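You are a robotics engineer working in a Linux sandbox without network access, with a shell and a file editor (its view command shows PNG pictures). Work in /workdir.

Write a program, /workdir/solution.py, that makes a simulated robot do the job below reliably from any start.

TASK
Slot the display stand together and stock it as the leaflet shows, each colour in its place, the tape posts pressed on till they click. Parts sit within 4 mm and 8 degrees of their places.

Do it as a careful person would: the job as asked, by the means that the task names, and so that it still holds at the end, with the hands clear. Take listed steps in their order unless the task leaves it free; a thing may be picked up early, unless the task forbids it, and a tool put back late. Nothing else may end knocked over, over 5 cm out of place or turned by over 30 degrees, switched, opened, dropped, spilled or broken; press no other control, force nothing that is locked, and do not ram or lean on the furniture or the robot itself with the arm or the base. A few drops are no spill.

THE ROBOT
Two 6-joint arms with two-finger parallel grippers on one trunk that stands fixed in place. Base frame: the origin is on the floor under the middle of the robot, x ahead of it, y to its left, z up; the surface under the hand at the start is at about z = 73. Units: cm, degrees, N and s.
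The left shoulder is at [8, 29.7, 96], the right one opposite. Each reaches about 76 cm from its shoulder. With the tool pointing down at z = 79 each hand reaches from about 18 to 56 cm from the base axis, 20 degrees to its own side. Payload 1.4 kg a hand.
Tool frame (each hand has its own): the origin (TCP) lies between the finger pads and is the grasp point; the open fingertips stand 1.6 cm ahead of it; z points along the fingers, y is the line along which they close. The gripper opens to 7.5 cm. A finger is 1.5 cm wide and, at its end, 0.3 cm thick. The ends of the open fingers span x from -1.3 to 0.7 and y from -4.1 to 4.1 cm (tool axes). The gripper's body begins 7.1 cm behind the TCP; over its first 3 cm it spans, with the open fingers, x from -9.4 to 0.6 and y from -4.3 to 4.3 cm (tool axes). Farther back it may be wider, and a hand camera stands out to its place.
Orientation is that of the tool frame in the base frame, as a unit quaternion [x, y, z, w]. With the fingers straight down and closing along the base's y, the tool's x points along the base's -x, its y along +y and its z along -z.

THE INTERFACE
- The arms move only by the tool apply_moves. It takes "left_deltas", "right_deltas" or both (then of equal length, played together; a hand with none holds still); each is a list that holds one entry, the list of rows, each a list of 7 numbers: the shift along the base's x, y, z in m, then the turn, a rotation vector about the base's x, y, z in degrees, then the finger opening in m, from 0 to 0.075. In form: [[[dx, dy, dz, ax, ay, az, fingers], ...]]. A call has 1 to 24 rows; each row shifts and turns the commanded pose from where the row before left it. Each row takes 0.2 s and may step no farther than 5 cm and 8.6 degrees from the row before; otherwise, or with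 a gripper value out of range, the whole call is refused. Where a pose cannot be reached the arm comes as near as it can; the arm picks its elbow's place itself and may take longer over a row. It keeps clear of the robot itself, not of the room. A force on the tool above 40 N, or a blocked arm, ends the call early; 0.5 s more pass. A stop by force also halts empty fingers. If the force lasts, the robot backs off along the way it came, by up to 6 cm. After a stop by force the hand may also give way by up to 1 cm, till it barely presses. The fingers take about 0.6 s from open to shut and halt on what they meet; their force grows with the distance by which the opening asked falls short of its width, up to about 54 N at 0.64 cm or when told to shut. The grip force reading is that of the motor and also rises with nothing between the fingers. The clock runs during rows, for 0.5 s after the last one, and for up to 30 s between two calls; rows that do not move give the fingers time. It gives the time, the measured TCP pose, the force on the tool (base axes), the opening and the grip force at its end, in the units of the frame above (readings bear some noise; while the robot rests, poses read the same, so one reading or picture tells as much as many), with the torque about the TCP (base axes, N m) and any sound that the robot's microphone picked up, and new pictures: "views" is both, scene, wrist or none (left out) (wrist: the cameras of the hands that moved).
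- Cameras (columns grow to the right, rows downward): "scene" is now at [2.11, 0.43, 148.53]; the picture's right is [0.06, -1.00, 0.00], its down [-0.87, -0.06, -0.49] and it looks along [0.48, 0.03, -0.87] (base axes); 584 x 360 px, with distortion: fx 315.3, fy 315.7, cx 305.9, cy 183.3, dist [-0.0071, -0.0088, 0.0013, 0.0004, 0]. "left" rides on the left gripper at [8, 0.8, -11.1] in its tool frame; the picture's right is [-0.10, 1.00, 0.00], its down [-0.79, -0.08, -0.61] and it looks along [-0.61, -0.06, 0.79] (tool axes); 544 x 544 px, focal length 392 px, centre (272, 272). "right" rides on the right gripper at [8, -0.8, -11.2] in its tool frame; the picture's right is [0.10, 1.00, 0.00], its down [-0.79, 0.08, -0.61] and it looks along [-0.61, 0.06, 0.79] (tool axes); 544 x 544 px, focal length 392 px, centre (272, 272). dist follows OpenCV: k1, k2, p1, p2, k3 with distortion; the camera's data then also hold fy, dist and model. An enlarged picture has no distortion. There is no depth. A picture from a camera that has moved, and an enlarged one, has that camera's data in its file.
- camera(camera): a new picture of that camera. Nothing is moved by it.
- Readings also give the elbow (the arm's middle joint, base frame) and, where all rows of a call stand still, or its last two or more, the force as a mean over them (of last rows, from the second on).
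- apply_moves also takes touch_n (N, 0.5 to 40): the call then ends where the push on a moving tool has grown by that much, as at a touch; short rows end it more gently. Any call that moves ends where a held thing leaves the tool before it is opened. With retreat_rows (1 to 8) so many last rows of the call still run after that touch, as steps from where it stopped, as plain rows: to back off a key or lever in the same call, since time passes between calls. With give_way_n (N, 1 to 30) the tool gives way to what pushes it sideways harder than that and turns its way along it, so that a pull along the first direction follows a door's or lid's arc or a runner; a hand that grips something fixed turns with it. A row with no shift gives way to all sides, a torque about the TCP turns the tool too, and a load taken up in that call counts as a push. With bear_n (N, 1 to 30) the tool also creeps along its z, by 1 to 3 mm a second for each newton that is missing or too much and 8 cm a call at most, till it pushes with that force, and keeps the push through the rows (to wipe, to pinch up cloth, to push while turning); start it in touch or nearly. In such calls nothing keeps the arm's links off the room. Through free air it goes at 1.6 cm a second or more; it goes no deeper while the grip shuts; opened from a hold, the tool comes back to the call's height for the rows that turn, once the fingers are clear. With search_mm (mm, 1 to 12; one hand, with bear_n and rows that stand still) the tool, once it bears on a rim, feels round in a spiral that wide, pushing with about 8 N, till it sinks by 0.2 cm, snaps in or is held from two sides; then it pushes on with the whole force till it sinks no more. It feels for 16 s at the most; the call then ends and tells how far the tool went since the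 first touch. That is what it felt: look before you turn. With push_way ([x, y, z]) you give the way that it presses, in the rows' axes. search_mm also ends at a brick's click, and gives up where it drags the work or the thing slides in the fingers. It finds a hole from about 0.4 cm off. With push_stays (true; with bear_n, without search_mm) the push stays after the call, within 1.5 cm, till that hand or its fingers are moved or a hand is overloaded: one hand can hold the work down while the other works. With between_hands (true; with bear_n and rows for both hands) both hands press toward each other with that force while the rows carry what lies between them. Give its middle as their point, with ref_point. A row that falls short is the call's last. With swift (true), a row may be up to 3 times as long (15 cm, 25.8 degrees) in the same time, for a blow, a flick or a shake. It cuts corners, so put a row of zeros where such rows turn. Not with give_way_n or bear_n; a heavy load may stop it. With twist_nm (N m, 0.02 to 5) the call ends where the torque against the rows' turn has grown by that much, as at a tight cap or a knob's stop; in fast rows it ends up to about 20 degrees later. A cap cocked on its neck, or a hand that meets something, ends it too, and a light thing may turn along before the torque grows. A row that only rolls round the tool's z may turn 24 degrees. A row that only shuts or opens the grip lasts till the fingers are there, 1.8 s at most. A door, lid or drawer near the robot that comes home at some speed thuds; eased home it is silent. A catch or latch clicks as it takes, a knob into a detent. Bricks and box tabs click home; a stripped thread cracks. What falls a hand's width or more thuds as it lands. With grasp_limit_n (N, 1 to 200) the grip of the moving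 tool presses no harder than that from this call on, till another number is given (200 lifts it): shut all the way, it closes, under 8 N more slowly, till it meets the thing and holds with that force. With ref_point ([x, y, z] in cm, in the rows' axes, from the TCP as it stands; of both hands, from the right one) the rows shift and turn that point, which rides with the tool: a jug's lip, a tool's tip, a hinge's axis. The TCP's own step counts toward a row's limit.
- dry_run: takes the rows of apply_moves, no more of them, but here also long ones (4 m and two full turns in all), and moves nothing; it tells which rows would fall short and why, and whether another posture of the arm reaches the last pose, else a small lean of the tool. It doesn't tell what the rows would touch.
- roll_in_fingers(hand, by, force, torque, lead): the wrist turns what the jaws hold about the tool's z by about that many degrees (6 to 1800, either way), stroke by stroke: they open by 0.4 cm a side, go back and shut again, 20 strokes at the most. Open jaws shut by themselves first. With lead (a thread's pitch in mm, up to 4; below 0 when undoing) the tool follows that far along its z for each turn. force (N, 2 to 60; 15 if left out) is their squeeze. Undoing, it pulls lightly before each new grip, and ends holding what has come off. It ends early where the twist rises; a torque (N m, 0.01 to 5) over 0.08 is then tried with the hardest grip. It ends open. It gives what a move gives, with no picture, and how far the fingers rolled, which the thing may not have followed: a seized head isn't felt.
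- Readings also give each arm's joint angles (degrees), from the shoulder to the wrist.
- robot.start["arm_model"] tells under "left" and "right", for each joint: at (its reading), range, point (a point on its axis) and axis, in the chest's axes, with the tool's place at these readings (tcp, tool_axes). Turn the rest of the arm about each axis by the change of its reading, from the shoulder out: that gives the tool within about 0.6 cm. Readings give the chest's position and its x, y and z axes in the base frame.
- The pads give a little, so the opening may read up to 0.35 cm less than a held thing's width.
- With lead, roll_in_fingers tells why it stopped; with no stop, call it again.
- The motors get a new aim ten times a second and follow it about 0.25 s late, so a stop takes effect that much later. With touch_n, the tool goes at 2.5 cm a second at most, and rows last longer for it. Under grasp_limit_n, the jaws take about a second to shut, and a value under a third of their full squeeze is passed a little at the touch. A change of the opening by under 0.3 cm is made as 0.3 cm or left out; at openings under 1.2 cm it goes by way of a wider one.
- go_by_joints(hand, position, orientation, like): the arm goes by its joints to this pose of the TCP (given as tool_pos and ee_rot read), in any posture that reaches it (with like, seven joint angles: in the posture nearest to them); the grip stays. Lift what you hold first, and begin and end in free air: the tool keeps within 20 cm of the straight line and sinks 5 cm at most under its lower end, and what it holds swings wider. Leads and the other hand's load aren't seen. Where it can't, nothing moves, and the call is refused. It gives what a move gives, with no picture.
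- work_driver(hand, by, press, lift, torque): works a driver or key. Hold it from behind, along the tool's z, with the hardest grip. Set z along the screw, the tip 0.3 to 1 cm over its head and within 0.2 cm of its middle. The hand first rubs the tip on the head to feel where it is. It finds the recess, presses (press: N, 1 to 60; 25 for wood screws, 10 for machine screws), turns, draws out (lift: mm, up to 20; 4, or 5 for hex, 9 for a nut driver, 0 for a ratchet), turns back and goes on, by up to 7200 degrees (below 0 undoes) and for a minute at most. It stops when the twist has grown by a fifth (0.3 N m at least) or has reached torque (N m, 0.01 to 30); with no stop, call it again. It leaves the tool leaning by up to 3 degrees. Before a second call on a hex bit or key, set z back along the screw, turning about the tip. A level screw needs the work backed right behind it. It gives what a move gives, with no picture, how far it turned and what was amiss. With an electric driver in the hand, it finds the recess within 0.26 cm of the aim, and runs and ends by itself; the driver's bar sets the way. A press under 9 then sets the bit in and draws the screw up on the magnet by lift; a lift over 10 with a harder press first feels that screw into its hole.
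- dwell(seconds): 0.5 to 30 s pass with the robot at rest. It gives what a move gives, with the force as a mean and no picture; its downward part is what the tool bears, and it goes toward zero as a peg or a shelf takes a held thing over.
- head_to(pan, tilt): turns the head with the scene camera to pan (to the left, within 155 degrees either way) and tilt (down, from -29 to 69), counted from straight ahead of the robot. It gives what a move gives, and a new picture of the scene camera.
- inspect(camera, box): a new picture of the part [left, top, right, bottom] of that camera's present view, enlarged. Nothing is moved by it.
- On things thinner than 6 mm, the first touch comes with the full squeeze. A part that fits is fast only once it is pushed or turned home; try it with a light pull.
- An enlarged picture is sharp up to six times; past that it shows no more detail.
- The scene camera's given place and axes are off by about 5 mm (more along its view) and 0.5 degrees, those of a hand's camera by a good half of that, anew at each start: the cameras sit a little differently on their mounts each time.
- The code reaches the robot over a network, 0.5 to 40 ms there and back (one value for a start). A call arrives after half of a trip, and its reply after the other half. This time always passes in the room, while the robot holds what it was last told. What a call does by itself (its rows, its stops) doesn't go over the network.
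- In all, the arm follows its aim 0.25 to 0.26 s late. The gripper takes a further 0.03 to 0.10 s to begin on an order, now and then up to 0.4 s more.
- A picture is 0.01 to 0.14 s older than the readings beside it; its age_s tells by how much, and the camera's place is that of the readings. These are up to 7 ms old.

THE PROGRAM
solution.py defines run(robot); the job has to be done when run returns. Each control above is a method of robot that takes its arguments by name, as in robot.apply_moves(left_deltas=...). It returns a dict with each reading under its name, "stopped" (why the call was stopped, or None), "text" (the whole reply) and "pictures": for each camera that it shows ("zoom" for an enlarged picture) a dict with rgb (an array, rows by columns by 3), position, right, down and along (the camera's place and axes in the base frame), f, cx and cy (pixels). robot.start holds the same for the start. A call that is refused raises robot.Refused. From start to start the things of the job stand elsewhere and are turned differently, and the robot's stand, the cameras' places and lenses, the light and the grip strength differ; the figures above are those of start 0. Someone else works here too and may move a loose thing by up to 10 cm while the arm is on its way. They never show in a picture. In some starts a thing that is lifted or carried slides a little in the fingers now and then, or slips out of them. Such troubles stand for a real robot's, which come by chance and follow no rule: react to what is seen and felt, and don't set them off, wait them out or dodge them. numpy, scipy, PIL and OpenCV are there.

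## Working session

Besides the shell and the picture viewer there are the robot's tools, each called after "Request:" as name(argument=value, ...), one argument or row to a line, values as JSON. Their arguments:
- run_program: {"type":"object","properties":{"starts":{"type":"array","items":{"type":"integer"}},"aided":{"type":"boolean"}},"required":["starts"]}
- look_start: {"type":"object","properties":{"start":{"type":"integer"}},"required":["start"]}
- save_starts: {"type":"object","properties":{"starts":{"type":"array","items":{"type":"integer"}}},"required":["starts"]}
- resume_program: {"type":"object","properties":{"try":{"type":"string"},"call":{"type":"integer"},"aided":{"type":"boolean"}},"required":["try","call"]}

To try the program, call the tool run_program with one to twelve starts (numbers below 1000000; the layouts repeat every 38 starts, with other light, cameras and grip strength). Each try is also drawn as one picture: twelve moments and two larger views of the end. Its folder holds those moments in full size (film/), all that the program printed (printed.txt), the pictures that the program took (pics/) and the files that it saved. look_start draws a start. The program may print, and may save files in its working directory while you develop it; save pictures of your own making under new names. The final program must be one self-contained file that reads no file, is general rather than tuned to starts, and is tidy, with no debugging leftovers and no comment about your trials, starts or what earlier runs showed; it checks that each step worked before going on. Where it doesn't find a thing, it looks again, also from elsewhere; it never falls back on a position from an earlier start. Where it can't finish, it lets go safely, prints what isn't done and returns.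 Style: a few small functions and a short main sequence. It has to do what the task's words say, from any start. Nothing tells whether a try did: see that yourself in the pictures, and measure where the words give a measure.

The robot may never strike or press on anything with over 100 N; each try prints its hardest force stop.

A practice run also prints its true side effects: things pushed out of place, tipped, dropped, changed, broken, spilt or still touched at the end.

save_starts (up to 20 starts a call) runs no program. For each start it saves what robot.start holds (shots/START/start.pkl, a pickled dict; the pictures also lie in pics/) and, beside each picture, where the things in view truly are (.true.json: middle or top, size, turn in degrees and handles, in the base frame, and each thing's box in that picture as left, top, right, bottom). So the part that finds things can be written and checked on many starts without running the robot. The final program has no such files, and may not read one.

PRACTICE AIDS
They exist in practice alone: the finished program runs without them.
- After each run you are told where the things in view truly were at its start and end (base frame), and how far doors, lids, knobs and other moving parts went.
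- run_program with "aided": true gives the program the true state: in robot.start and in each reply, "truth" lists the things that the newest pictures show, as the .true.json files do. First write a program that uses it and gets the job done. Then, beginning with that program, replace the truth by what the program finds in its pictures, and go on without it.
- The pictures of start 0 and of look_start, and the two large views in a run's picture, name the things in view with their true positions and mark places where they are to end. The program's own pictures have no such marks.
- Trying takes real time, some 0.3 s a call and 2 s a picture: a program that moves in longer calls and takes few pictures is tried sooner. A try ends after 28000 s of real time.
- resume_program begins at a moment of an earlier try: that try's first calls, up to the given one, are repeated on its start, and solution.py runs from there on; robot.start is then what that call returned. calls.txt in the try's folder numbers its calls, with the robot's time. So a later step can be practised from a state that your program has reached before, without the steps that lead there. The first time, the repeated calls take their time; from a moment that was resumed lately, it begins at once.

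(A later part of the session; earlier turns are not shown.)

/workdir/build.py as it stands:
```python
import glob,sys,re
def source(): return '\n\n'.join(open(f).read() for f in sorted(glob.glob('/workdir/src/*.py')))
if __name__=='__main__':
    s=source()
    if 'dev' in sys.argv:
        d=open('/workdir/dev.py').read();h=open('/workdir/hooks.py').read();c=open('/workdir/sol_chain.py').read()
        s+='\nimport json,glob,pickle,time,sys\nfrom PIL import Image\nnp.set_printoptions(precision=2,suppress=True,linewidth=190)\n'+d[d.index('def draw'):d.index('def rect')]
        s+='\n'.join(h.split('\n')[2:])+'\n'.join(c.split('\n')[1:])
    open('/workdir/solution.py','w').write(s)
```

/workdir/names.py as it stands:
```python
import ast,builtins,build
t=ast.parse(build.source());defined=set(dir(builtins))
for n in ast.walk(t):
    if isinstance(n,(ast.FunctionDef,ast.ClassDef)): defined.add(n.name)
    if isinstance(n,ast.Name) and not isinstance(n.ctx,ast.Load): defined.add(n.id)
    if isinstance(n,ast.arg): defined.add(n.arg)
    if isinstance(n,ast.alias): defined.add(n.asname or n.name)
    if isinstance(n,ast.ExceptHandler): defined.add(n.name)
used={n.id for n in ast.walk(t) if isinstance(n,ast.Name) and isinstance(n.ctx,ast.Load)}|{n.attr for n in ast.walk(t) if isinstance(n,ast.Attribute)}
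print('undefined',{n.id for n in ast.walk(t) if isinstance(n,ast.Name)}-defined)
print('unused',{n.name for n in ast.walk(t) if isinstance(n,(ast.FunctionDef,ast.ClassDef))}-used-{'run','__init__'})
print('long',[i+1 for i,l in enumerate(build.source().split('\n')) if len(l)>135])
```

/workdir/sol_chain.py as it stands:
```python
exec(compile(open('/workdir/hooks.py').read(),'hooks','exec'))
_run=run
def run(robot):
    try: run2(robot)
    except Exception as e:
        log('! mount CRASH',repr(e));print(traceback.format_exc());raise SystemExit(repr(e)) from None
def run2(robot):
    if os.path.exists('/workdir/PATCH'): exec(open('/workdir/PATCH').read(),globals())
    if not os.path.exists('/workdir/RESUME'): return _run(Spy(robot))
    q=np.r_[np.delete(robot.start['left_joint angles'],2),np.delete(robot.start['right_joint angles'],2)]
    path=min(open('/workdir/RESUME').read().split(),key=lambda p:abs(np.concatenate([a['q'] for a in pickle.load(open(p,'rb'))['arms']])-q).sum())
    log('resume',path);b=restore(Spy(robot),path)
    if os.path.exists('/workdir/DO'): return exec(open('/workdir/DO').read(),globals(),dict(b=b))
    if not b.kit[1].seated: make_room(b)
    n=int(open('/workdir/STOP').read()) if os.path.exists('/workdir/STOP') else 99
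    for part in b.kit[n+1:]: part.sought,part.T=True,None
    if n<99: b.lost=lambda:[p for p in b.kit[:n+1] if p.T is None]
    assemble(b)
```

```bash
cd /workdir; cat src/k_fit_in.py
```

```text
# ---------------------------------------------------------------- fitting a part in its place

def watching_pose(bench, watcher, target, facing):
    """Where the free hand's camera sees the target well, as nearly as may be along the azimuth facing."""
    room, options = bench.room_for(watcher), []
    for azimuth, slope, distance in itertools.product(range(-90, 91, 10), (42, 52, 62), (23, 27, 31, 36)):
        R = pointing(azimuth, slope - 17)
        eye = target - distance * pointing(azimuth, slope)[:, 2]
        cost = abs(azimuth - facing) / 25 + abs(slope - 52) / 20 + distance / 8
        options.append((cost, pose(eye - R @ watcher.mount[:3, 3], R)))
    for cost, T in sorted(options, key=lambda option: option[0]):
        q, spare = joints_for(watcher.side, T)
        hidden = DECK.hides((T @ watcher.mount)[:3, 3], target[None] - [2, 0, 2])[0]
        if spare > 6 and not hidden and room.clearance(watcher.side, q, 7.5) > 3.5:
            return T
    raise Trouble("no place to watch from")


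def mates(bench, part):
    """The points at which a part joins the stand, each with the part that takes it."""
    right, left, white, pink, yellow = bench.kit[1:6]
    if part.kind == "side":
        return [(-6.8 * X, bench.base), (6.8 * X, bench.base)]
    if part.kind in ("shelf", "header"):
        return [(apply(inv(part.seat), side.seat[:3, 3]) * X, side) for side in (right, left)]
    if part.kind == "roll":
        return [(0 * X, bench.parts("post")[bench.parts("roll").index(part)])]
    return [(0 * X, {"post": yellow, "jar": pink, "stamp": white}[part.kind])]


def stand_in_play(bench, scale=1):
    """The stand's parts as bodies for a fit, each with the plays that its joints leave it."""
    bodies, axes = {}, np.kron(np.eye(2), bench.base.T[:3, :3])
    for part in bench.parts("base", "side", "shelf", "post"):
        if part.seated:
            T, plays = bench.base.T @ part.seat, []
            if part.kind == "side":
                plays = [Play(apply(T, 0.6 * Z), axes @ doubt([0.06, 0.03, 0.07 * scale], [2, 0.5 * scale, 0.15]), part.T @ inv(T))]
            if part.kind == "shelf":
                sigma = doubt([0.05 + 0.008 * scale * part.seat[2, 3], 0.04 * part.seat[2, 3], 0.07 * scale], [0.3, 0.5 * scale, 0.3])
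                plays = [Play(T[:3, 3], axes @ sigma, part.T @ inv(T))]
            if part.kind == "post":
                plays = bodies[bench.kit[5]][2]
            bodies[part] = (part.shape, T, plays)
    return bodies


# for each kind: the heights over its seat at which it meets the stand, the tilt that lets its first point lead, how far
# behind its seat it is best set down, and how closely the first point has to be aimed along and across the base
JOINTS = {"side": ((1.26,), 2.5, 0, (0.1, 0.02)), "shelf": ((1.0,), 1.2, -0.12, (0.07, 0.02)),
          "header": ((3.8, 2.0), 0.8, 0.05, (0.07, 0.03)), "post": ((1.0,), 0, 0, (0.03, 0.03)),
          "roll": ((2.8,), 0, 0, (0.03, 0.03)), "jar": ((0.6,), 0, 0, (0.04, 0.04)), "stamp": ((0.6,), 0, 0, (0.035, 0.035))}


class Joining:
    """Works the held part into its seat, by what the two hand cameras show."""

    def __init__(self, bench, arm):
        self.bench, self.arm, self.part, self.cameras = bench, arm, arm.held, (bench.other(arm), arm)
        self.points, self.hosts = zip(*mates(bench, self.part)[::-arm.side if self.part.kind != "side" else 1])
        self.rims, self.tilt, self.behind, self.within = JOINTS[self.part.kind]
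        self.axes = bench.base.T[:3, :3]

    def targets(self):
        return np.array([apply(host.T @ inv(host.seat) @ self.part.seat, p) for p, host in zip(self.points, self.hosts)])

    def places(self):
        return apply(self.arm.hand() @ self.arm.hold, self.points)

    def hand_for(self, over):
        """The hand's pose with the first point that far over the rim; a shelf keeps off the steps behind it."""
        T, targets = self.bench.base.T @ self.part.seat, self.targets()
        T = shifted(T, targets[0] - apply(T, self.points[0]))
        shift = self.axes @ [self.behind - 0.35 * over * (self.part.kind == "shelf"), 0, self.rims[0] + over]
        return twist(np.r_[shift, self.tilt * unit(np.cross(targets[-1] - targets[0], Z))], targets[0]) @ T @ inv(self.arm.hold)

    def pictures(self):
        """Views of the watching hand, of the holding hand and, for a big part, of the scene camera."""
        small, views = self.part.kind in SMALL, []
        for camera in self.cameras:
            views.append(camera.view(self.targets() + corners([-4] * 3, [4] * 3) if small else None))
            self.arm.mask(views[-1])
        return views if small else views + [self.bench.glance(apply(self.arm.hand() @ self.arm.hold, self.part.high * Z / 2))]

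    def lay_on(self, views, scale, turned):
        """Fits the stand, the hands and the held part to the views. Gives the match and a function that adopts the fit."""
        arm, bench, stand = self.arm, self.bench, stand_in_play(self.bench, scale)
        read = [camera.hand() @ inv(camera.local) for camera in self.cameras]
        hands = [Play(T[:3, 3], camera.doubt(0.2 * scale), camera.hand() @ inv(T)) for camera, T in zip(self.cameras, read)]
        lying = read[1] @ twist(np.r_[0, 0, 0, turned * Y], FINGER_END) @ arm.clamped(arm.hold)
        loose = max(0, arm.opening - self.part.width)
        slide, tip = 0.15 * scale ** 1.5 + 1.5 * loose, 0.8 + 5 * loose
        sigma = doubt([slide, 0.05 + loose / 2, slide], [tip, 1.5 * scale, tip])
        hold = Play(read[1][:3, 3], np.kron(np.eye(2), read[1][:3, :3]) @ sigma)
        slid = Play(bench.base.T[:3, 3], resting_doubt(bench.base, 0.15 * scale, 0.4 * scale))
        joints = [plays[0] for host, (_, _, plays) in stand.items() if host.kind in ("side", "shelf")]
        eyes = [(T @ camera.mount, [hand]) for T, camera, hand in zip(read, self.cameras, hands)] + [(bench.eye.T, [slid])]
        fit = Fit([(view, *eye) for view, eye in zip(views, eyes)], [(self.part.shape, lying, [hold, hands[1]]), *stand.values()],
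                  [hands[0], slid, *joints, hands[1], hold], [other.body() for other in bench.placed() if other not in stand])

        def adopt():
            for camera, T, hand in zip(self.cameras, read, hands):
                camera.local = inv(T) @ hand.motion() @ T
            for host, (_, T, plays) in stand.items():
                host.T = moved(T, plays)
            arm.hold = inv(read[1]) @ hold.motion() @ lying
        return min(fit.match(0) + (0.25 if self.part.kind in SMALL else 0.1), fit.match(*range(1, len(stand) + 1))), adopt

    def gauge(self):
        """Measures how far each point is from its seat; the search widens if the part has slid in the fingers."""
        views, best = self.pictures(), (0.55, None)
        for scale, turned in ((1, 0), (3, 0), (3, 10), (3, -10), (3, 22), (3, -22)):
            match, adopt = self.lay_on(views, scale, turned)
            best = (match + 0.05, adopt) if match > best[0] else best
            if best[0] > 0.75:
                break
        if not best[1]:
            raise Trouble(f"can't see the {self.part.name} over the stand")
        best[1]()
        return self.places() - self.targets()

    def aim(self, offset, tries=16):
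        """Poises the first point just over the rim of its seat, shifted by offset."""
        self.arm.poise(shifted(self.hand_for(0), offset), apply(self.arm.hold, self.points[0]), self.axes[:, :2] / self.within, tries)

    def dip(self):
        """Dips past one rim after the other, as long as nothing holds the part up."""
        for rim in self.rims:
            self.arm.dip(self.hand_for(rim - self.rims[0]), apply(self.arm.hold, self.points[0]), 0.5 + 0.3 * (rim > self.rims[-1]))
            if (self.places() - self.targets())[:, 2].max() > rim - 0.25:
                break

    def bear_down(self, errors, sideways):
        """Presses on the points that are still high, and sways them with that force, more toward their seats than away."""
        places, heights = self.places(), errors[:, 2]
        rims = np.array([max([rim for rim in self.rims if rim < height + 0.15], default=0) for height in heights])
        free = (rims > 0) & (heights > rims + 0.12)
        levels = np.where(rims < rims.max(), rims.max() - 0.5, np.where(free, rims - 0.4, heights))
        levels = levels if rims.any() else heights - (1.3 * heights).clip(0, 1.3)
        goals = self.targets() if rims.any() else apply(self.bench.base.T @ self.part.seat, self.points)
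        goals = goals + np.outer(levels.clip(levels.max() - 0.8), Z) + np.outer(free, self.behind * self.axes[:, 0])
        turn = np.degrees(np.cross(unit(places[-1] - places[0]), unit(goals[-1] - goals[0])))
        led = [rims.argmax()] if rims.any() else slice(None)
        T = twist(np.r_[(goals - places)[led].mean(0), turn], places[led].mean(0)) @ self.arm.hand()
        high = heights > heights.max() - 0.25
        toward = (errors[high].mean(0) * [-5, -5, 0]).clip(-0.5, 0.5)
        ways = [self.axes @ [0.8 * np.sin(a * 2 / 3), np.sin(a), 0] + toward for a in np.radians(np.arange(0, 1080, 45))]
        sway = [[(point, way * sideways / high.sum()) for point in places[high]] for way in ways if sideways]
        press = 1.0 if not sideways and free.all() else 2.5
        press = press if high.all() else min(press, 1.5 if self.part.kind == "side" else 1.0)
        self.arm.push(T, [(point, -press * Z / high.sum()) for point in places[high]], sway=sway)

    def press_till_click(self):
        for _ in range(3):
            with contextlib.suppress(Trouble):
                for force in range(7, 35, 3):
                    if not self.arm.clicked:
                        self.arm.push(self.arm.hand(), [(self.places()[0], -force * Z)])
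        return self.arm.clicked

    def nudge_in(self, errors):
        """Loosens the grip and nudges the header to and fro, till its own weight takes it down the uprights' slots."""
        arm, along, seat, way = self.arm, self.axes[:, 0], self.bench.base.T @ self.part.seat, 1
        middle = shifted(seat, self.targets().mean(0) - apply(seat, self.points).mean(0) + self.rims[-1] * Z) @ inv(arm.hold)
        arm.grip(self.part.width + 0.4)
        for count in range(12):
            high = errors[:, 2].argmax()
            off = (apply(arm.hand() @ arm.hold, self.points[high] + 1.8 * Z) - self.targets()[high]) @ along
            way = -np.sign(off) if abs(off) > 0.12 else -way
            arm.go(shifted(middle, way * min(0.5 + 0.08 * count, 0.95) * along), 0.1, learn=False)
            arm.go(middle, 0.1, learn=False)
            arm.hold = inv(arm.hand()) @ shifted(seat, errors[:, 2].mean() / 2 * Z)
            errors = self.gauge()
            if errors[:, 2].max() < 0.25:
                break
            if count > 4 and errors[:, 2].min() > self.rims[-1] - 0.3:
                arm.grip(0)
                return False
        return True

    def work_in(self):
        """Bears down for as long as the part sinks, and sways it where it sticks."""
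        errors, sideways = self.gauge(), 0.0
        if self.part.kind == "header":
            return errors[:, 2].max() < self.rims[-1] + 0.8 and self.nudge_in(errors)
        while sideways < 2.7 and np.linalg.norm(errors[:, :2], axis=1).min() < 0.45 + 2 * abs(self.behind):
            self.bear_down(errors, sideways)
            before, errors = errors, self.gauge()
            if self.part.kind == "post" and errors[0, 2] < self.rims[0] - 0.2:
                return self.press_till_click()
            if errors[:, 2].max() < (0.3 if sideways else 0.18) and abs(errors[:, :2]).max() < 0.3:
                return True
            sideways = 0.0 if errors[:, 2].max() < before[:, 2].max() - 0.15 else max(1.4, sideways + 0.6)
        return False


def fit_in(bench, arm):
    part, joining, watcher = arm.held, Joining(bench, arm), bench.other(arm)
    bench.travel(arm, joining.hand_for(2))
    facing = -(70 if part.kind == "side" else 60 if part.kind in SMALL else 15) * watcher.side + 20 * part.tries * RNG.normal()
    part.tries += 1
    bench.travel(watcher, watching_pose(bench, watcher, joining.targets().mean(0) + joining.rims[0] * Z, facing))
    joining.gauge()
    arm.clicked = False
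    for attempt in range(8):
        offset = RNG.normal(size=3) * [1, 1, 0] * 0.02 * attempt
        arm.go(joining.hand_for(1), 0.4, learn=False)
        joining.aim(offset, 2)
        joining.gauge()
        joining.aim(offset)
        joining.dip()
        if joining.work_in():
            return
    raise Trouble(f"the {part.name} won't go in")


PRESS_POINTS = {"side": [(TABS[0], 0, STEPS[0] + 1), (TABS[2], 0, STEPS[2] + 1)], "shelf": [(-9.5, 1.8, 1), (9.5, 1.8, 1)],
                "header": [(-8, 0, 5.6), (8, 0, 5.6)]}


def proud(bench, part):
    """How far a fitted part stands over its seat at its higher end, and the place to press there."""
    points = PRESS_POINTS.get(part.kind, [0 * Z])
    places = apply(part.T, points)
    over = (places - apply(bench.base.T @ part.seat, points))[:, 2] * (part.kind in PRESS_POINTS)
    return over.max(), places[over.argmax()]


def press_home(bench, part):
    """Presses with the closed fingers on the end of a part that stands proud."""
    (over, place), room = proud(bench, part), bench.room()
    part.presses += 1
    options = [(ease(arm, T, 2, 0, room) - lean / 250, arm, T)
               for arm, azimuth, lean in itertools.product(bench.arms, range(-90, 91, 15), (10, 25, 40, 55))
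               for T in [pose(place, rot(Z, azimuth)) @ grasp_at(1.5 * Z, lean)]]
    _, arm, T = max(options, key=lambda option: option[0])
    arm.grip(0)
    bench.travel(arm, T)
    arm.sight([arm.view()], bench.bodies())
    arm.reach(shifted(T, -Z))
    arm.push(shifted(T, -(1.5 + over) * Z), [(place, -4 * Z)], rows=8)
    arm.go(shifted(T, Z), 0.5, learn=False)
    arm.grip(3)
```

```bash
cd /workdir; ls PATCH RESUME STOP DO KEEP 2>&1 | head; python3 names.py; python3 build.py; wc solution.py; head -40 solution.py; grep -n "open(\|log(\|print(" solution.py; cp solution.py bak/tidy_054.py
```

```text
ls: cannot access 'PATCH': No such file or directory
ls: cannot access 'RESUME': No such file or directory
ls: cannot access 'STOP': No such file or directory
ls: cannot access 'DO': No such file or directory
ls: cannot access 'KEEP': No such file or directory
undefined set()
unused set()
long []
 1911 12325 96587 solution.py
import contextlib
import itertools

import cv2
import numpy as np
from scipy.sparse.csgraph import dijkstra
from scipy.spatial.distance import cdist
from scipy.spatial.transform import Rotation

cv2.setNumThreads(1)
X, Y, Z = np.eye(3)
RNG = np.random.default_rng(0)


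# ---------------------------------------------------------------- poses

def rot(axis, degrees):
    return Rotation.from_rotvec(np.asarray(axis, float) * degrees, degrees=True).as_matrix()


def pose(p=(0, 0, 0), R=np.eye(3)):
    T = np.eye(4)
    T[:3, :3], T[:3, 3] = R, p
    return T


def inv(T):
    return pose(-T[:3, :3].T @ T[:3, 3], T[:3, :3].T)


def apply(T, points):
    return np.asarray(points, float) @ T[:3, :3].T + T[:3, 3]


def unit(v):
    return v / np.maximum(np.linalg.norm(v, axis=-1, keepdims=True), 1e-9)


def shifted(T, shift):
    return pose(T[:3, 3] + shift, T[:3, :3])
530:    off = np.log(rgb.clip(0) + 12) - np.log(np.array(colour) + 12.0)
553:def footprint(part, yaw, margin):
568:        inside = footprint(part, yaw, 0)
569:        around = footprint(part, yaw, 1.4) - footprint(part, yaw, 0.5)
1908:        print("Stopped:", trouble)
1911:    print("Not done: " + ", ".join(left) if left else "The stand is assembled and stocked.")
```

Request:
run_program(
  starts=[200,201,202,203,204,205,206,207,208,209],
)

```text
start 200: the program ran to its end; ended at 1925 s after 1140 calls; force stops 0; side effects: none; picture: runs/054_start200/film.png
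truly, at the start (base frame, cm): stand base middle [61.1, 3.6, 73.9], turned -88.0 degrees; stepped side middle [67.2, 34.6, 83.5], turned -95.0 degrees; stepped side middle [66.8, 29.6, 83.5], turned -95.0 degrees; header sign middle [65.8, 24.7, 76.4], turned -5.0 degrees; stand shelf middle [61.0, -20.7, 73.5], turned 2.0 degrees; stand shelf middle [58.0, -30.1, 73.5], turned -11.0 degrees; stand shelf middle [61.2, -13.0, 74.0], turned 0.0 degrees; washi tape roll middle [43.3, -16.6, 73.7], turned 89.0 degrees; flower stamp middle [42.8, 11.9, 74.2], turned -103.0 degrees; washi tape roll middle [41.5, -32.5, 73.7], turned 88.0 degrees; flower stamp middle [49.6, 22.1, 74.2], turned -34.0 degrees; washi tape roll middle [41.2, -1.3, 73.7], turned -89.0 degrees; flower stamp middle [42.0, 18.5, 74.2], turned 0.0 degrees; glitter jar middle [42.3, -9.5, 74.9], turned 70.0 degrees; glitter jar middle [46.9, 34.4, 74.9], turned 17.0 degrees; glitter jar middle [44.5, 24.8, 74.9], turned 93.0 degrees
truly, at the end (base frame, cm): stand base middle [46.0, 4.8, 73.9], turned -82.0 degrees; stepped side middle [45.2, 14.3, 83.5], turned -82.0 degrees; stepped side middle [47.9, -4.6, 83.5], turned -82.0 degrees; header sign middle [54.4, 6.0, 92.5], turned -82.0 degrees; stand shelf middle [40.1, 4.0, 78.0], turned 98.0 degrees; stand shelf middle [45.3, 4.7, 81.5], turned 98.0 degrees; stand shelf middle [50.6, 5.4, 85.5], turned 98.0 degrees; washi tape roll middle [49.8, 11.0, 86.2], turned 127.0 degrees; flower stamp middle [39.3, 9.5, 79.1], turned -82.0 degrees; washi tape roll middle [50.5, 5.4, 86.2], turned 54.0 degrees; flower stamp middle [40.1, 4.0, 79.1], turned 8.0 degrees; washi tape roll middle [51.3, -0.1, 86.2], turned -81.0 degrees; flower stamp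 middle [40.8, -1.5, 79.1], turned 9.0 degrees; glitter jar middle [44.5, 11.2, 83.3], turned 18.0 degrees; glitter jar middle [45.0, 6.9, 83.3], turned 116.0 degrees; glitter jar middle [45.7, 2.5, 83.3], turned -168.0 degrees
The stand is assembled and stocked.

start 201: the program ran to its end; ended at 1845 s after 1068 calls; force stops 0; side effects: none; picture: runs/054_start201/film.png
truly, at the start (base frame, cm): stand base middle [51.5, -5.5, 73.9], turned -90.0 degrees; stepped side middle [58.0, 24.6, 83.5], turned -96.0 degrees; stepped side middle [57.4, 19.6, 83.5], turned -96.0 degrees; header sign middle [56.3, 14.7, 76.4], turned -6.0 degrees; stand shelf middle [51.2, -31.0, 73.5], turned 0.0 degrees; stand shelf middle [51.0, -40.9, 73.5], turned -7.0 degrees; stand shelf middle [51.2, -23.0, 74.0], turned 0.0 degrees; washi tape roll middle [35.8, -8.8, 73.7], turned 90.0 degrees; flower stamp middle [33.7, 4.2, 74.2], turned -128.0 degrees; washi tape roll middle [34.3, -33.3, 73.7], turned -124.0 degrees; flower stamp middle [28.9, 13.4, 74.2], turned -97.0 degrees; washi tape roll middle [29.5, -21.8, 73.7], turned 12.0 degrees; flower stamp middle [39.0, 25.7, 74.2], turned -34.0 degrees; glitter jar middle [33.6, -1.7, 74.9], turned 24.0 degrees; glitter jar middle [39.4, 16.9, 74.9], turned 157.0 degrees; glitter jar middle [29.8, -10.7, 74.9], turned -23.0 degrees
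truly, at the end (base frame, cm): stand base middle [43.2, -5.6, 73.9], turned -85.0 degrees; stepped side middle [43.0, 3.9, 83.5], turned -85.0 degrees; stepped side middle [44.6, -15.0, 83.5], turned -85.0 degrees; header sign middle [51.7, -4.9, 92.5], turned -85.0 degrees; stand shelf middle [37.3, -6.1, 78.0], turned 95.0 degrees; stand shelf middle [42.6, -5.6, 81.5], turned 95.0 degrees; stand shelf middle [47.8, -5.2, 85.5], turned 95.0 degrees; washi tape roll middle [47.2, 0.4, 86.2], turned 19.0 degrees; flower stamp middle [36.9, -0.5, 79.1], turned -86.0 degrees; washi tape roll middle [47.8, -5.2, 86.2], turned -15.0 degrees; flower stamp middle [37.3, -6.1, 79.1], turned -176.0 degrees; washi tape roll middle [48.3, -10.8, 86.2], turned 165.0 degrees; flower stamp middle [37.7, -11.6, 79.1], turned -86.0 degrees; glitter jar middle [42.0, 1.0, 83.3], turned 133.0 degrees; glitter jar middle [42.5, -3.4, 83.3], turned -52.0 degrees; glitter jar middle [42.7, -7.9, 83.3], turned 55.0 degrees
The stand is assembled and stocked.

start 202: the program ran to its end; ended at 1855 s after 1071 calls; force stops 0; side effects: none; picture: runs/054_start202/film.png
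truly, at the start (base frame, cm): stand base middle [55.8, -5.9, 73.9], turned -87.0 degrees; stepped side middle [59.5, 22.1, 83.5], turned -100.0 degrees; stepped side middle [58.6, 17.2, 83.5], turned -100.0 degrees; header sign middle [57.3, 12.3, 76.4], turned -10.0 degrees; stand shelf middle [56.2, -31.0, 73.5], turned 0.0 degrees; stand shelf middle [52.6, -38.2, 73.5], turned -2.0 degrees; stand shelf middle [56.2, -23.0, 74.0], turned 0.0 degrees; washi tape roll middle [35.5, -26.4, 73.7], turned 3.0 degrees; flower stamp middle [34.7, -19.0, 74.2], turned 77.0 degrees; washi tape roll middle [35.1, -43.2, 73.7], turned 45.0 degrees; flower stamp middle [38.5, 10.7, 74.2], turned 16.0 degrees; washi tape roll middle [36.8, -35.8, 73.7], turned -93.0 degrees; flower stamp middle [42.1, 20.4, 74.2], turned 46.0 degrees; glitter jar middle [34.3, 22.0, 74.9], turned -59.0 degrees; glitter jar middle [39.6, 28.8, 74.9], turned -8.0 degrees; glitter jar middle [35.0, -12.5, 74.9], turned -38.0 degrees
truly, at the end (base frame, cm): stand base middle [41.9, -6.7, 73.9], turned -90.0 degrees; stepped side middle [42.5, 2.8, 83.5], turned -90.0 degrees; stepped side middle [42.4, -16.2, 83.5], turned -90.0 degrees; header sign middle [50.4, -6.8, 92.5], turned -90.0 degrees; stand shelf middle [35.9, -6.7, 78.0], turned 90.0 degrees; stand shelf middle [41.2, -6.7, 81.5], turned 90.0 degrees; stand shelf middle [46.5, -6.8, 85.5], turned 90.0 degrees; washi tape roll middle [46.5, -1.2, 86.2], turned 137.0 degrees; flower stamp middle [35.9, -1.1, 79.1], turned 0.0 degrees; washi tape roll middle [46.4, -6.8, 86.2], turned 75.0 degrees; flower stamp middle [35.9, -6.7, 79.1], turned 1.0 degrees; washi tape roll middle [46.4, -12.4, 86.2], turned 86.0 degrees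; flower stamp middle [35.9, -12.3, 79.1], turned 179.0 degrees; glitter jar middle [41.2, -0.1, 83.3], turned 30.0 degrees; glitter jar middle [41.3, -4.5, 83.3], turned 82.0 degrees; glitter jar middle [41.2, -9.0, 83.3], turned 9.0 degrees
The stand is assembled and stocked.

start 203: the program ran to its end; ended at 1812 s after 1071 calls; force stops 0; side effects: none; picture: runs/054_start203/film.png
truly, at the start (base frame, cm): stand base middle [50.0, 4.4, 73.9], turned -91.0 degrees; stepped side middle [51.1, 32.3, 83.5], turned -78.0 degrees; stepped side middle [52.1, 27.4, 83.5], turned -78.0 degrees; header sign middle [52.6, 22.4, 76.4], turned 12.0 degrees; stand shelf middle [51.2, -21.0, 73.5], turned 0.0 degrees; stand shelf middle [50.9, -29.7, 73.5], turned 6.0 degrees; stand shelf middle [50.2, -13.3, 74.0], turned -1.0 degrees; washi tape roll middle [34.1, -13.6, 73.7], turned 149.0 degrees; flower stamp middle [33.7, 13.3, 74.2], turned -8.0 degrees; washi tape roll middle [30.9, -26.6, 73.7], turned 173.0 degrees; flower stamp middle [37.9, 25.0, 74.2], turned 20.0 degrees; washi tape roll middle [35.9, -6.5, 73.7], turned 175.0 degrees; flower stamp middle [34.4, 18.8, 74.2], turned -26.0 degrees; glitter jar middle [29.1, 19.0, 74.9], turned 27.0 degrees; glitter jar middle [34.4, 30.8, 74.9], turned 93.0 degrees; glitter jar middle [29.2, -7.2, 74.9], turned -121.0 degrees
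truly, at the end (base frame, cm): stand base middle [43.1, 3.1, 73.9], turned -86.0 degrees; stepped side middle [43.0, 12.6, 83.5], turned -86.0 degrees; stepped side middle [44.5, -6.3, 83.5], turned -86.0 degrees; header sign middle [51.6, 3.7, 92.5], turned -86.0 degrees; stand shelf middle [37.2, 2.7, 78.0], turned 94.0 degrees; stand shelf middle [42.5, 3.1, 81.5], turned 94.0 degrees; stand shelf middle [47.8, 3.5, 85.5], turned 94.0 degrees; washi tape roll middle [47.3, 9.0, 86.2], turned 138.0 degrees; flower stamp middle [36.7, 8.3, 79.1], turned 94.0 degrees; washi tape roll middle [47.8, 3.5, 86.2], turned 176.0 degrees; flower stamp middle [37.2, 2.7, 79.1], turned 96.0 degrees; washi tape roll middle [48.2, -2.1, 86.2], turned -47.0 degrees; flower stamp middle [37.6, -2.9, 79.1], turned -87.0 degrees; glitter jar middle [42.0, 9.7, 83.3], turned -29.0 degrees; glitter jar middle [42.3, 5.3, 83.3], turned 8.0 degrees; glitter jar middle [42.7, 0.9, 83.3], turned 153.0 degrees
The stand is assembled and stocked.

start 204: the program ran to its end; ended at 1905 s after 1124 calls; force stops 0; side effects: none; picture: runs/054_start204/film.png
truly, at the start (base frame, cm): stand base middle [59.7, -3.7, 73.9], turned -84.0 degrees; stepped side middle [68.9, 25.4, 83.5], turned -91.0 degrees; stepped side middle [68.8, 20.4, 83.5], turned -91.0 degrees; header sign middle [68.1, 15.4, 76.4], turned -1.0 degrees; stand shelf middle [61.0, -32.1, 73.5], turned 1.0 degrees; stand shelf middle [57.9, -42.8, 73.5], turned 6.0 degrees; stand shelf middle [59.8, -23.4, 74.0], turned 3.0 degrees; washi tape roll middle [43.3, -27.1, 73.7], turned -63.0 degrees; flower stamp middle [51.3, 13.2, 74.2], turned -102.0 degrees; washi tape roll middle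 [41.2, -42.4, 73.7], turned 17.0 degrees; flower stamp middle [54.7, 21.4, 74.2], turned -103.0 degrees; washi tape roll middle [38.0, -12.6, 73.7], turned 105.0 degrees; flower stamp middle [48.3, 21.4, 74.2], turned 165.0 degrees; glitter jar middle [40.6, 26.3, 74.9], turned -70.0 degrees; glitter jar middle [38.6, -3.8, 74.9], turned -30.0 degrees; glitter jar middle [37.1, 19.8, 74.9], turned 67.0 degrees
truly, at the end (base frame, cm): stand base middle [47.3, -4.4, 73.9], turned -86.0 degrees; stepped side middle [47.2, 5.1, 83.5], turned -86.0 degrees; stepped side middle [48.6, -13.9, 83.5], turned -86.0 degrees; header sign middle [55.7, -3.8, 92.5], turned -86.0 degrees; stand shelf middle [41.3, -4.8, 78.0], turned 94.0 degrees; stand shelf middle [46.6, -4.5, 81.5], turned 94.0 degrees; stand shelf middle [51.9, -4.1, 85.5], turned 94.0 degrees; washi tape roll middle [51.4, 1.4, 86.2], turned -118.0 degrees; flower stamp middle [40.9, 0.8, 79.1], turned -86.0 degrees; washi tape roll middle [52.0, -4.2, 86.2], turned 112.0 degrees; flower stamp middle [41.4, -4.8, 79.1], turned -85.0 degrees; washi tape roll middle [52.3, -9.8, 86.2], turned 49.0 degrees; flower stamp middle [41.8, -10.4, 79.1], turned -86.0 degrees; glitter jar middle [46.1, 2.1, 83.3], turned 9.0 degrees; glitter jar middle [46.5, -2.3, 83.3], turned 110.0 degrees; glitter jar middle [46.8, -6.7, 83.3], turned 42.0 degrees
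The stand is assembled and stocked.

start 205: the program ran to its end; ended at 1496 s after 1014 calls; force stops 0; side effects: none; picture: runs/054_start205/film.png
truly, at the start (base frame, cm): stand base middle [51.5, 4.5, 73.9], turned -90.0 degrees; stepped side middle [53.0, 32.9, 83.5], turned -83.0 degrees; stepped side middle [53.6, 27.9, 83.5], turned -83.0 degrees; header sign middle [53.6, 22.9, 76.4], turned 7.0 degrees; stand shelf middle [51.2, -21.0, 73.5], turned 0.0 degrees; stand shelf middle [50.7, -29.6, 73.5], turned -3.0 degrees; stand shelf middle [51.2, -13.0, 74.0], turned 0.0 degrees; washi tape roll middle [27.8, -30.8, 73.7], turned -87.0 degrees; flower stamp middle [30.2, 16.2, 74.2], turned -137.0 degrees; washi tape roll middle [34.6, -13.2, 73.7], turned -141.0 degrees; flower stamp middle [36.8, 29.4, 74.2], turned -108.0 degrees; washi tape roll middle [36.6, -4.5, 73.7], turned 75.0 degrees; flower stamp middle [37.4, 10.5, 74.2], turned 51.0 degrees; glitter jar middle [30.4, 29.0, 74.9], turned -59.0 degrees; glitter jar middle [31.9, 36.9, 74.9], turned 140.0 degrees; glitter jar middle [38.1, 4.0, 74.9], turned 78.0 degrees
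truly, at the end (base frame, cm): stand base middle [38.3, 3.5, 73.9], turned -95.0 degrees; stepped side middle [39.6, 13.0, 83.5], turned -95.0 degrees; stepped side middle [38.1, -6.0, 83.5], turned -95.0 degrees; header sign middle [46.8, 2.8, 92.5], turned -95.0 degrees; stand shelf middle [32.3, 4.1, 78.0], turned 85.0 degrees; stand shelf middle [42.9, 3.1, 85.5], turned 85.0 degrees; washi tape roll middle [43.3, 8.7, 86.2], turned 59.0 degrees; flower stamp middle [32.8, 9.7, 79.1], turned 175.0 degrees; washi tape roll middle [42.8, 3.2, 86.2], turned -141.0 degrees; flower stamp middle [32.3, 4.1, 79.1], turned 177.0 degrees; washi tape roll middle [42.3, -2.5, 86.2], turned 115.0 degrees; flower stamp middle [31.9, -1.5, 79.1], turned 86.0 degrees; glitter jar middle [30.4, 29.0, 74.9], turned -59.0 degrees; glitter jar middle [31.9, 36.9, 74.9], turned 140.0 degrees; glitter jar middle [35.4, -21.9, 74.9], turned 124.0 degrees; glitter jar middle [27.6, 24.6, 74.9], turned -111.0 degrees
Not done: pink shelf, red jar, gold jar, green jar, blue jar

start 206: the program ran to its end; ended at 1866 s after 1112 calls; force stops 0; side effects: none; picture: runs/054_start206/film.png
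truly, at the start (base frame, cm): stand base middle [61.3, -11.3, 73.9], turned -92.0 degrees; stepped side middle [66.8, 19.4, 83.5], turned -95.0 degrees; stepped side middle [66.3, 14.4, 83.5], turned -95.0 degrees; header sign middle [65.3, 9.5, 76.4], turned -5.0 degrees; stand shelf middle [61.2, -36.0, 73.5], turned 0.0 degrees; stand shelf middle [61.2, -44.0, 73.5], turned 0.0 degrees; stand shelf middle [60.8, -29.3, 74.0], turned 0.0 degrees; washi tape roll middle [44.4, -34.1, 73.7], turned -7.0 degrees; flower stamp middle [45.8, -17.2, 74.2], turned -51.0 degrees; washi tape roll middle [41.9, -48.2, 73.7], turned 15.0 degrees; flower stamp middle [46.5, 12.7, 74.2], turned 71.0 degrees; washi tape roll middle [41.9, -26.9, 73.7], turned 112.0 degrees; flower stamp middle [49.7, 6.3, 74.2], turned 85.0 degrees; glitter jar middle [39.8, 7.8, 74.9], turned 33.0 degrees; glitter jar middle [43.1, 20.4, 74.9], turned -88.0 degrees; glitter jar middle [39.9, -3.9, 74.9], turned 10.0 degrees
truly, at the end (base frame, cm): stand base middle [45.9, -7.7, 73.9], turned -84.0 degrees; stepped side middle [45.4, 1.8, 83.5], turned -84.0 degrees; stepped side middle [47.5, -17.1, 83.5], turned -84.0 degrees; header sign middle [54.3, -6.8, 92.5], turned -84.0 degrees; stand shelf middle [39.9, -8.4, 78.0], turned 97.0 degrees; stand shelf middle [45.2, -7.8, 81.5], turned 96.0 degrees; stand shelf middle [50.4, -7.2, 85.5], turned 96.0 degrees; washi tape roll middle [49.7, -1.7, 86.2], turned 30.0 degrees; flower stamp middle [39.3, -2.8, 79.1], turned -83.0 degrees; washi tape roll middle [50.4, -7.2, 86.2], turned 126.0 degrees; flower stamp middle [39.9, -8.3, 79.1], turned 98.0 degrees; washi tape roll middle [51.0, -12.8, 86.2], turned 44.0 degrees; flower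 stamp middle [40.6, -13.9, 79.1], turned -173.0 degrees; glitter jar middle [44.5, -1.2, 83.3], turned 115.0 degrees; glitter jar middle [45.0, -5.6, 83.3], turned -111.0 degrees; glitter jar middle [45.5, -10.0, 83.3], turned -23.0 degrees
The stand is assembled and stocked.

start 207: the program ran to its end; ended at 1825 s after 1062 calls; force stops 0; side effects: none; picture: runs/054_start207/film.png
truly, at the start (base frame, cm): stand base middle [56.2, -1.4, 73.9], turned -93.0 degrees; stepped side middle [63.6, 28.1, 83.5], turned -101.0 degrees; stepped side middle [62.6, 23.2, 83.5], turned -101.0 degrees; header sign middle [61.1, 18.4, 76.4], turned -11.0 degrees; stand shelf middle [56.2, -26.0, 73.5], turned 0.0 degrees; stand shelf middle [56.2, -34.0, 73.5], turned 0.0 degrees; stand shelf middle [56.2, -18.0, 74.0], turned 0.0 degrees; washi tape roll middle [39.3, -18.4, 73.7], turned -146.0 degrees; flower stamp middle [46.5, 24.4, 74.2], turned -161.0 degrees; washi tape roll middle [37.4, -30.7, 73.7], turned -173.0 degrees; flower stamp middle [48.6, 30.9, 74.2], turned -83.0 degrees; washi tape roll middle [35.6, -7.5, 73.7], turned -2.0 degrees; flower stamp middle [41.3, 25.2, 74.2], turned -76.0 degrees; glitter jar middle [40.1, 17.8, 74.9], turned -4.0 degrees; glitter jar middle [34.3, 28.3, 74.9], turned -74.0 degrees; glitter jar middle [32.9, 2.9, 74.9], turned -43.0 degrees
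truly, at the end (base frame, cm): stand base middle [47.9, -2.4, 73.9], turned -86.0 degrees; stepped side middle [47.8, 7.1, 83.5], turned -86.0 degrees; stepped side middle [49.2, -11.9, 83.5], turned -86.0 degrees; header sign middle [56.3, -1.8, 92.5], turned -86.0 degrees; stand shelf middle [41.9, -2.8, 78.0], turned 94.0 degrees; stand shelf middle [47.2, -2.5, 81.5], turned 94.0 degrees; stand shelf middle [52.5, -2.1, 85.5], turned 94.0 degrees; washi tape roll middle [52.1, 3.5, 86.2], turned 95.0 degrees; flower stamp middle [41.5, 2.8, 79.1], turned -175.0 degrees; washi tape roll middle [52.4, -2.1, 86.2], turned -85.0 degrees; flower stamp middle [42.0, -2.9, 79.1], turned -86.0 degrees; washi tape roll middle [52.8, -7.7, 86.2], turned -177.0 degrees; flower stamp middle [42.4, -8.4, 79.1], turned 5.0 degrees; glitter jar middle [46.7, 4.1, 83.3], turned 75.0 degrees; glitter jar middle [47.1, -0.3, 83.3], turned -115.0 degrees; glitter jar middle [47.4, -4.7, 83.3], turned -113.0 degrees
The stand is assembled and stocked.

start 208: the program ran to its end; ended at 1858 s after 1115 calls; force stops 0; side effects: none; picture: runs/054_start208/film.png
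truly, at the start (base frame, cm): stand base middle [56.5, 4.5, 73.9], turned -90.0 degrees; stepped side middle [58.1, 35.1, 83.5], turned -93.0 degrees; stepped side middle [57.9, 30.1, 83.5], turned -93.0 degrees; header sign middle [57.1, 25.1, 76.4], turned -3.0 degrees; stand shelf middle [56.2, -21.0, 73.5], turned 0.0 degrees; stand shelf middle [56.2, -29.0, 73.5], turned 0.0 degrees; stand shelf middle [56.2, -13.0, 74.0], turned 0.0 degrees; washi tape roll middle [37.1, -19.4, 73.7], turned 95.0 degrees; flower stamp middle [37.1, 35.7, 74.2], turned -82.0 degrees; washi tape roll middle [39.3, -29.1, 73.7], turned 72.0 degrees; flower stamp middle [37.2, 12.9, 74.2], turned 85.0 degrees; washi tape roll middle [35.4, 0.8, 73.7], turned 23.0 degrees; flower stamp middle [43.0, 10.1, 74.2], turned 17.0 degrees; glitter jar middle [41.0, 22.1, 74.9], turned -111.0 degrees; glitter jar middle [42.4, 35.7, 74.9], turned -79.0 degrees; glitter jar middle [42.7, 3.4, 74.9], turned 157.0 degrees
truly, at the end (base frame, cm): stand base middle [41.1, 4.0, 73.9], turned -90.0 degrees; stepped side middle [41.6, 13.5, 83.5], turned -89.0 degrees; stepped side middle [41.8, -5.5, 83.5], turned -89.0 degrees; header sign middle [49.6, 4.0, 92.5], turned -90.0 degrees; stand shelf middle [35.1, 3.9, 78.0], turned 90.0 degrees; stand shelf middle [40.4, 4.0, 81.5], turned 90.0 degrees; stand shelf middle [45.7, 4.0, 85.5], turned 91.0 degrees; washi tape roll middle [45.7, 9.6, 86.2], turned 155.0 degrees; flower stamp middle [35.0, 9.5, 79.1], turned -179.0 degrees; washi tape roll middle [45.7, 4.0, 86.2], turned -153.0 degrees; flower stamp middle [35.1, 3.9, 79.1], turned -178.0 degrees; washi tape roll middle [45.8, -1.6, 86.2], turned 114.0 degrees; flower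 stamp middle [35.2, -1.7, 79.1], turned 90.0 degrees; glitter jar middle [40.3, 10.6, 83.3], turned -170.0 degrees; glitter jar middle [40.3, 6.2, 83.3], turned 12.0 degrees; glitter jar middle [40.4, 1.7, 83.3], turned 111.0 degrees
The stand is assembled and stocked.

start 209: the program ran to its end; ended at 1725 s after 1028 calls; force stops 0; side effects: none; picture: runs/054_start209/film.png
truly, at the start (base frame, cm): stand base middle [46.5, -0.5, 73.9], turned -90.0 degrees; stepped side middle [47.9, 29.7, 83.5], turned -85.0 degrees; stepped side middle [48.3, 24.7, 83.5], turned -85.0 degrees; header sign middle [48.2, 19.7, 76.4], turned 5.0 degrees; stand shelf middle [46.2, -26.0, 73.5], turned 0.0 degrees; stand shelf middle [46.2, -34.0, 73.5], turned 0.0 degrees; stand shelf middle [46.2, -18.0, 74.0], turned 0.0 degrees; washi tape roll middle [24.2, -23.8, 73.7], turned -100.0 degrees; flower stamp middle [32.2, 3.6, 74.2], turned -119.0 degrees; washi tape roll middle [28.7, -33.7, 73.7], turned -59.0 degrees; flower stamp middle [25.1, 2.8, 74.2], turned 69.0 degrees; washi tape roll middle [31.8, -2.7, 73.7], turned 168.0 degrees; flower stamp middle [30.0, 18.6, 74.2], turned 79.0 degrees; glitter jar middle [28.3, -11.3, 74.9], turned 34.0 degrees; glitter jar middle [34.4, 30.5, 74.9], turned 14.0 degrees; glitter jar middle [24.2, 9.6, 74.9], turned 33.0 degrees
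truly, at the end (base frame, cm): stand base middle [42.3, -1.5, 73.9], turned -86.0 degrees; stepped side middle [42.3, 8.0, 83.5], turned -86.0 degrees; stepped side middle [43.5, -11.0, 83.5], turned -86.0 degrees; header sign middle [50.7, -1.0, 92.5], turned -86.0 degrees; stand shelf middle [36.3, -1.9, 78.0], turned 93.0 degrees; stand shelf middle [41.6, -1.6, 81.5], turned 94.0 degrees; stand shelf middle [46.9, -1.3, 85.5], turned 94.0 degrees; washi tape roll middle [46.6, 4.3, 86.2], turned -23.0 degrees; flower stamp middle [36.0, 3.7, 79.1], turned -87.0 degrees; washi tape roll middle [46.8, -1.3, 86.2], turned 51.0 degrees; flower stamp middle [36.4, -2.0, 79.1], turned -176.0 degrees; washi tape roll middle [47.3, -6.8, 86.2], turned 67.0 degrees; flower stamp middle [36.7, -7.5, 79.1], turned 3.0 degrees; glitter jar middle [41.2, 5.1, 83.3], turned 98.0 degrees; glitter jar middle [41.5, 0.7, 83.3], turned -73.0 degrees; glitter jar middle [41.8, -3.7, 83.3], turned -39.0 degrees
The stand is assembled and stocked.
```

View /workdir/runs/054_start205/film.png

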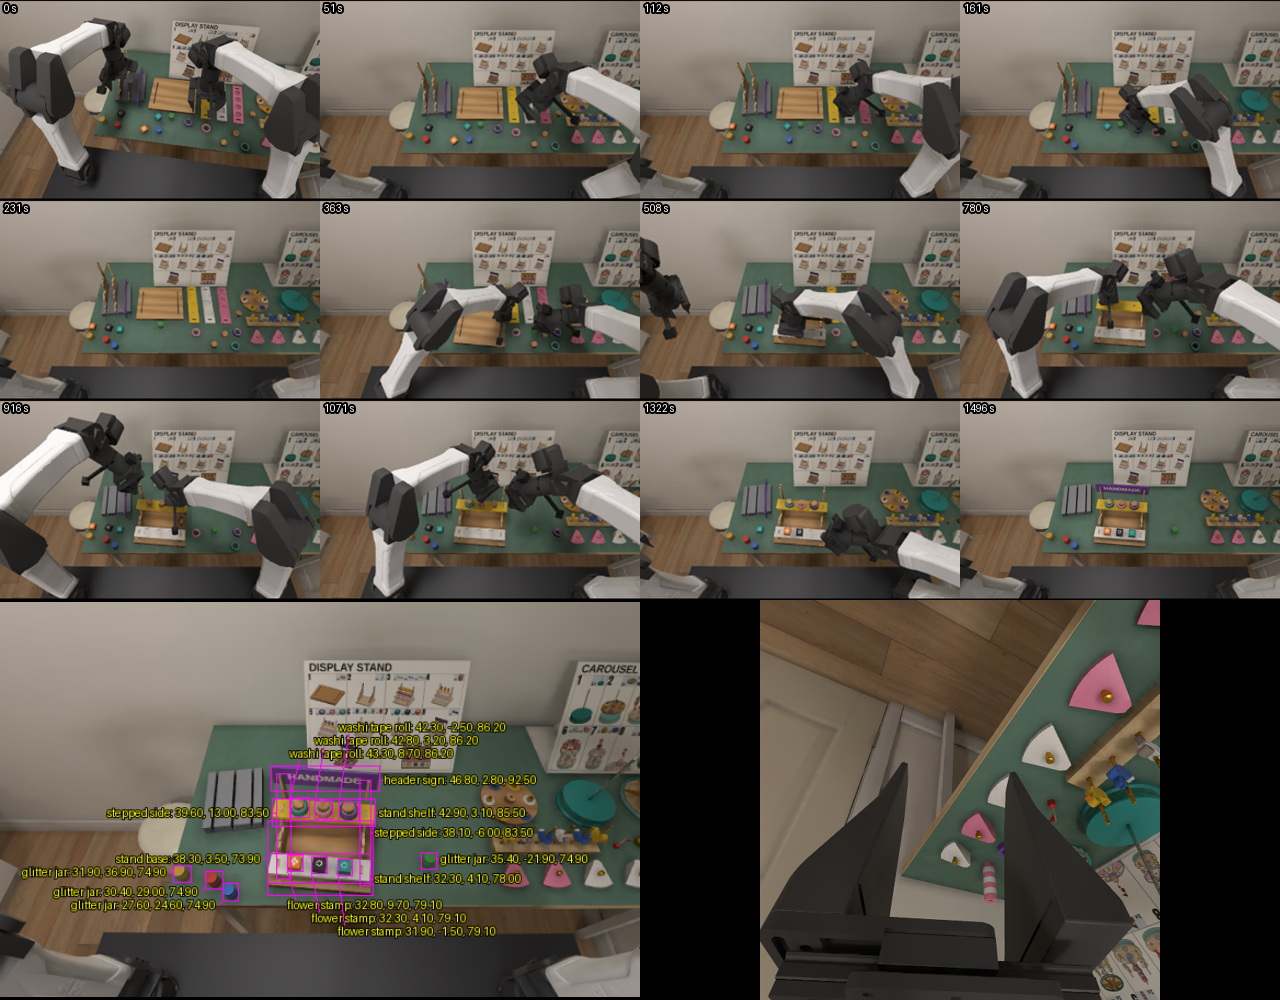

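```bash
cd /workdir; ls runs/054_start205; tail -3 runs/054_start205/calls.txt | cut -c1-300; tail -2 runs/052_start81/calls.txt | cut -c1-300
```

```text
calls.txt
film
film.png
pics
printed.txt
solution.py
1012 1496.2 s inspect
1013 1496.3 s inspect
1014 1496.3 s inspect
1235 2088.3 s apply_moves
1236 2088.3 s inspect
```

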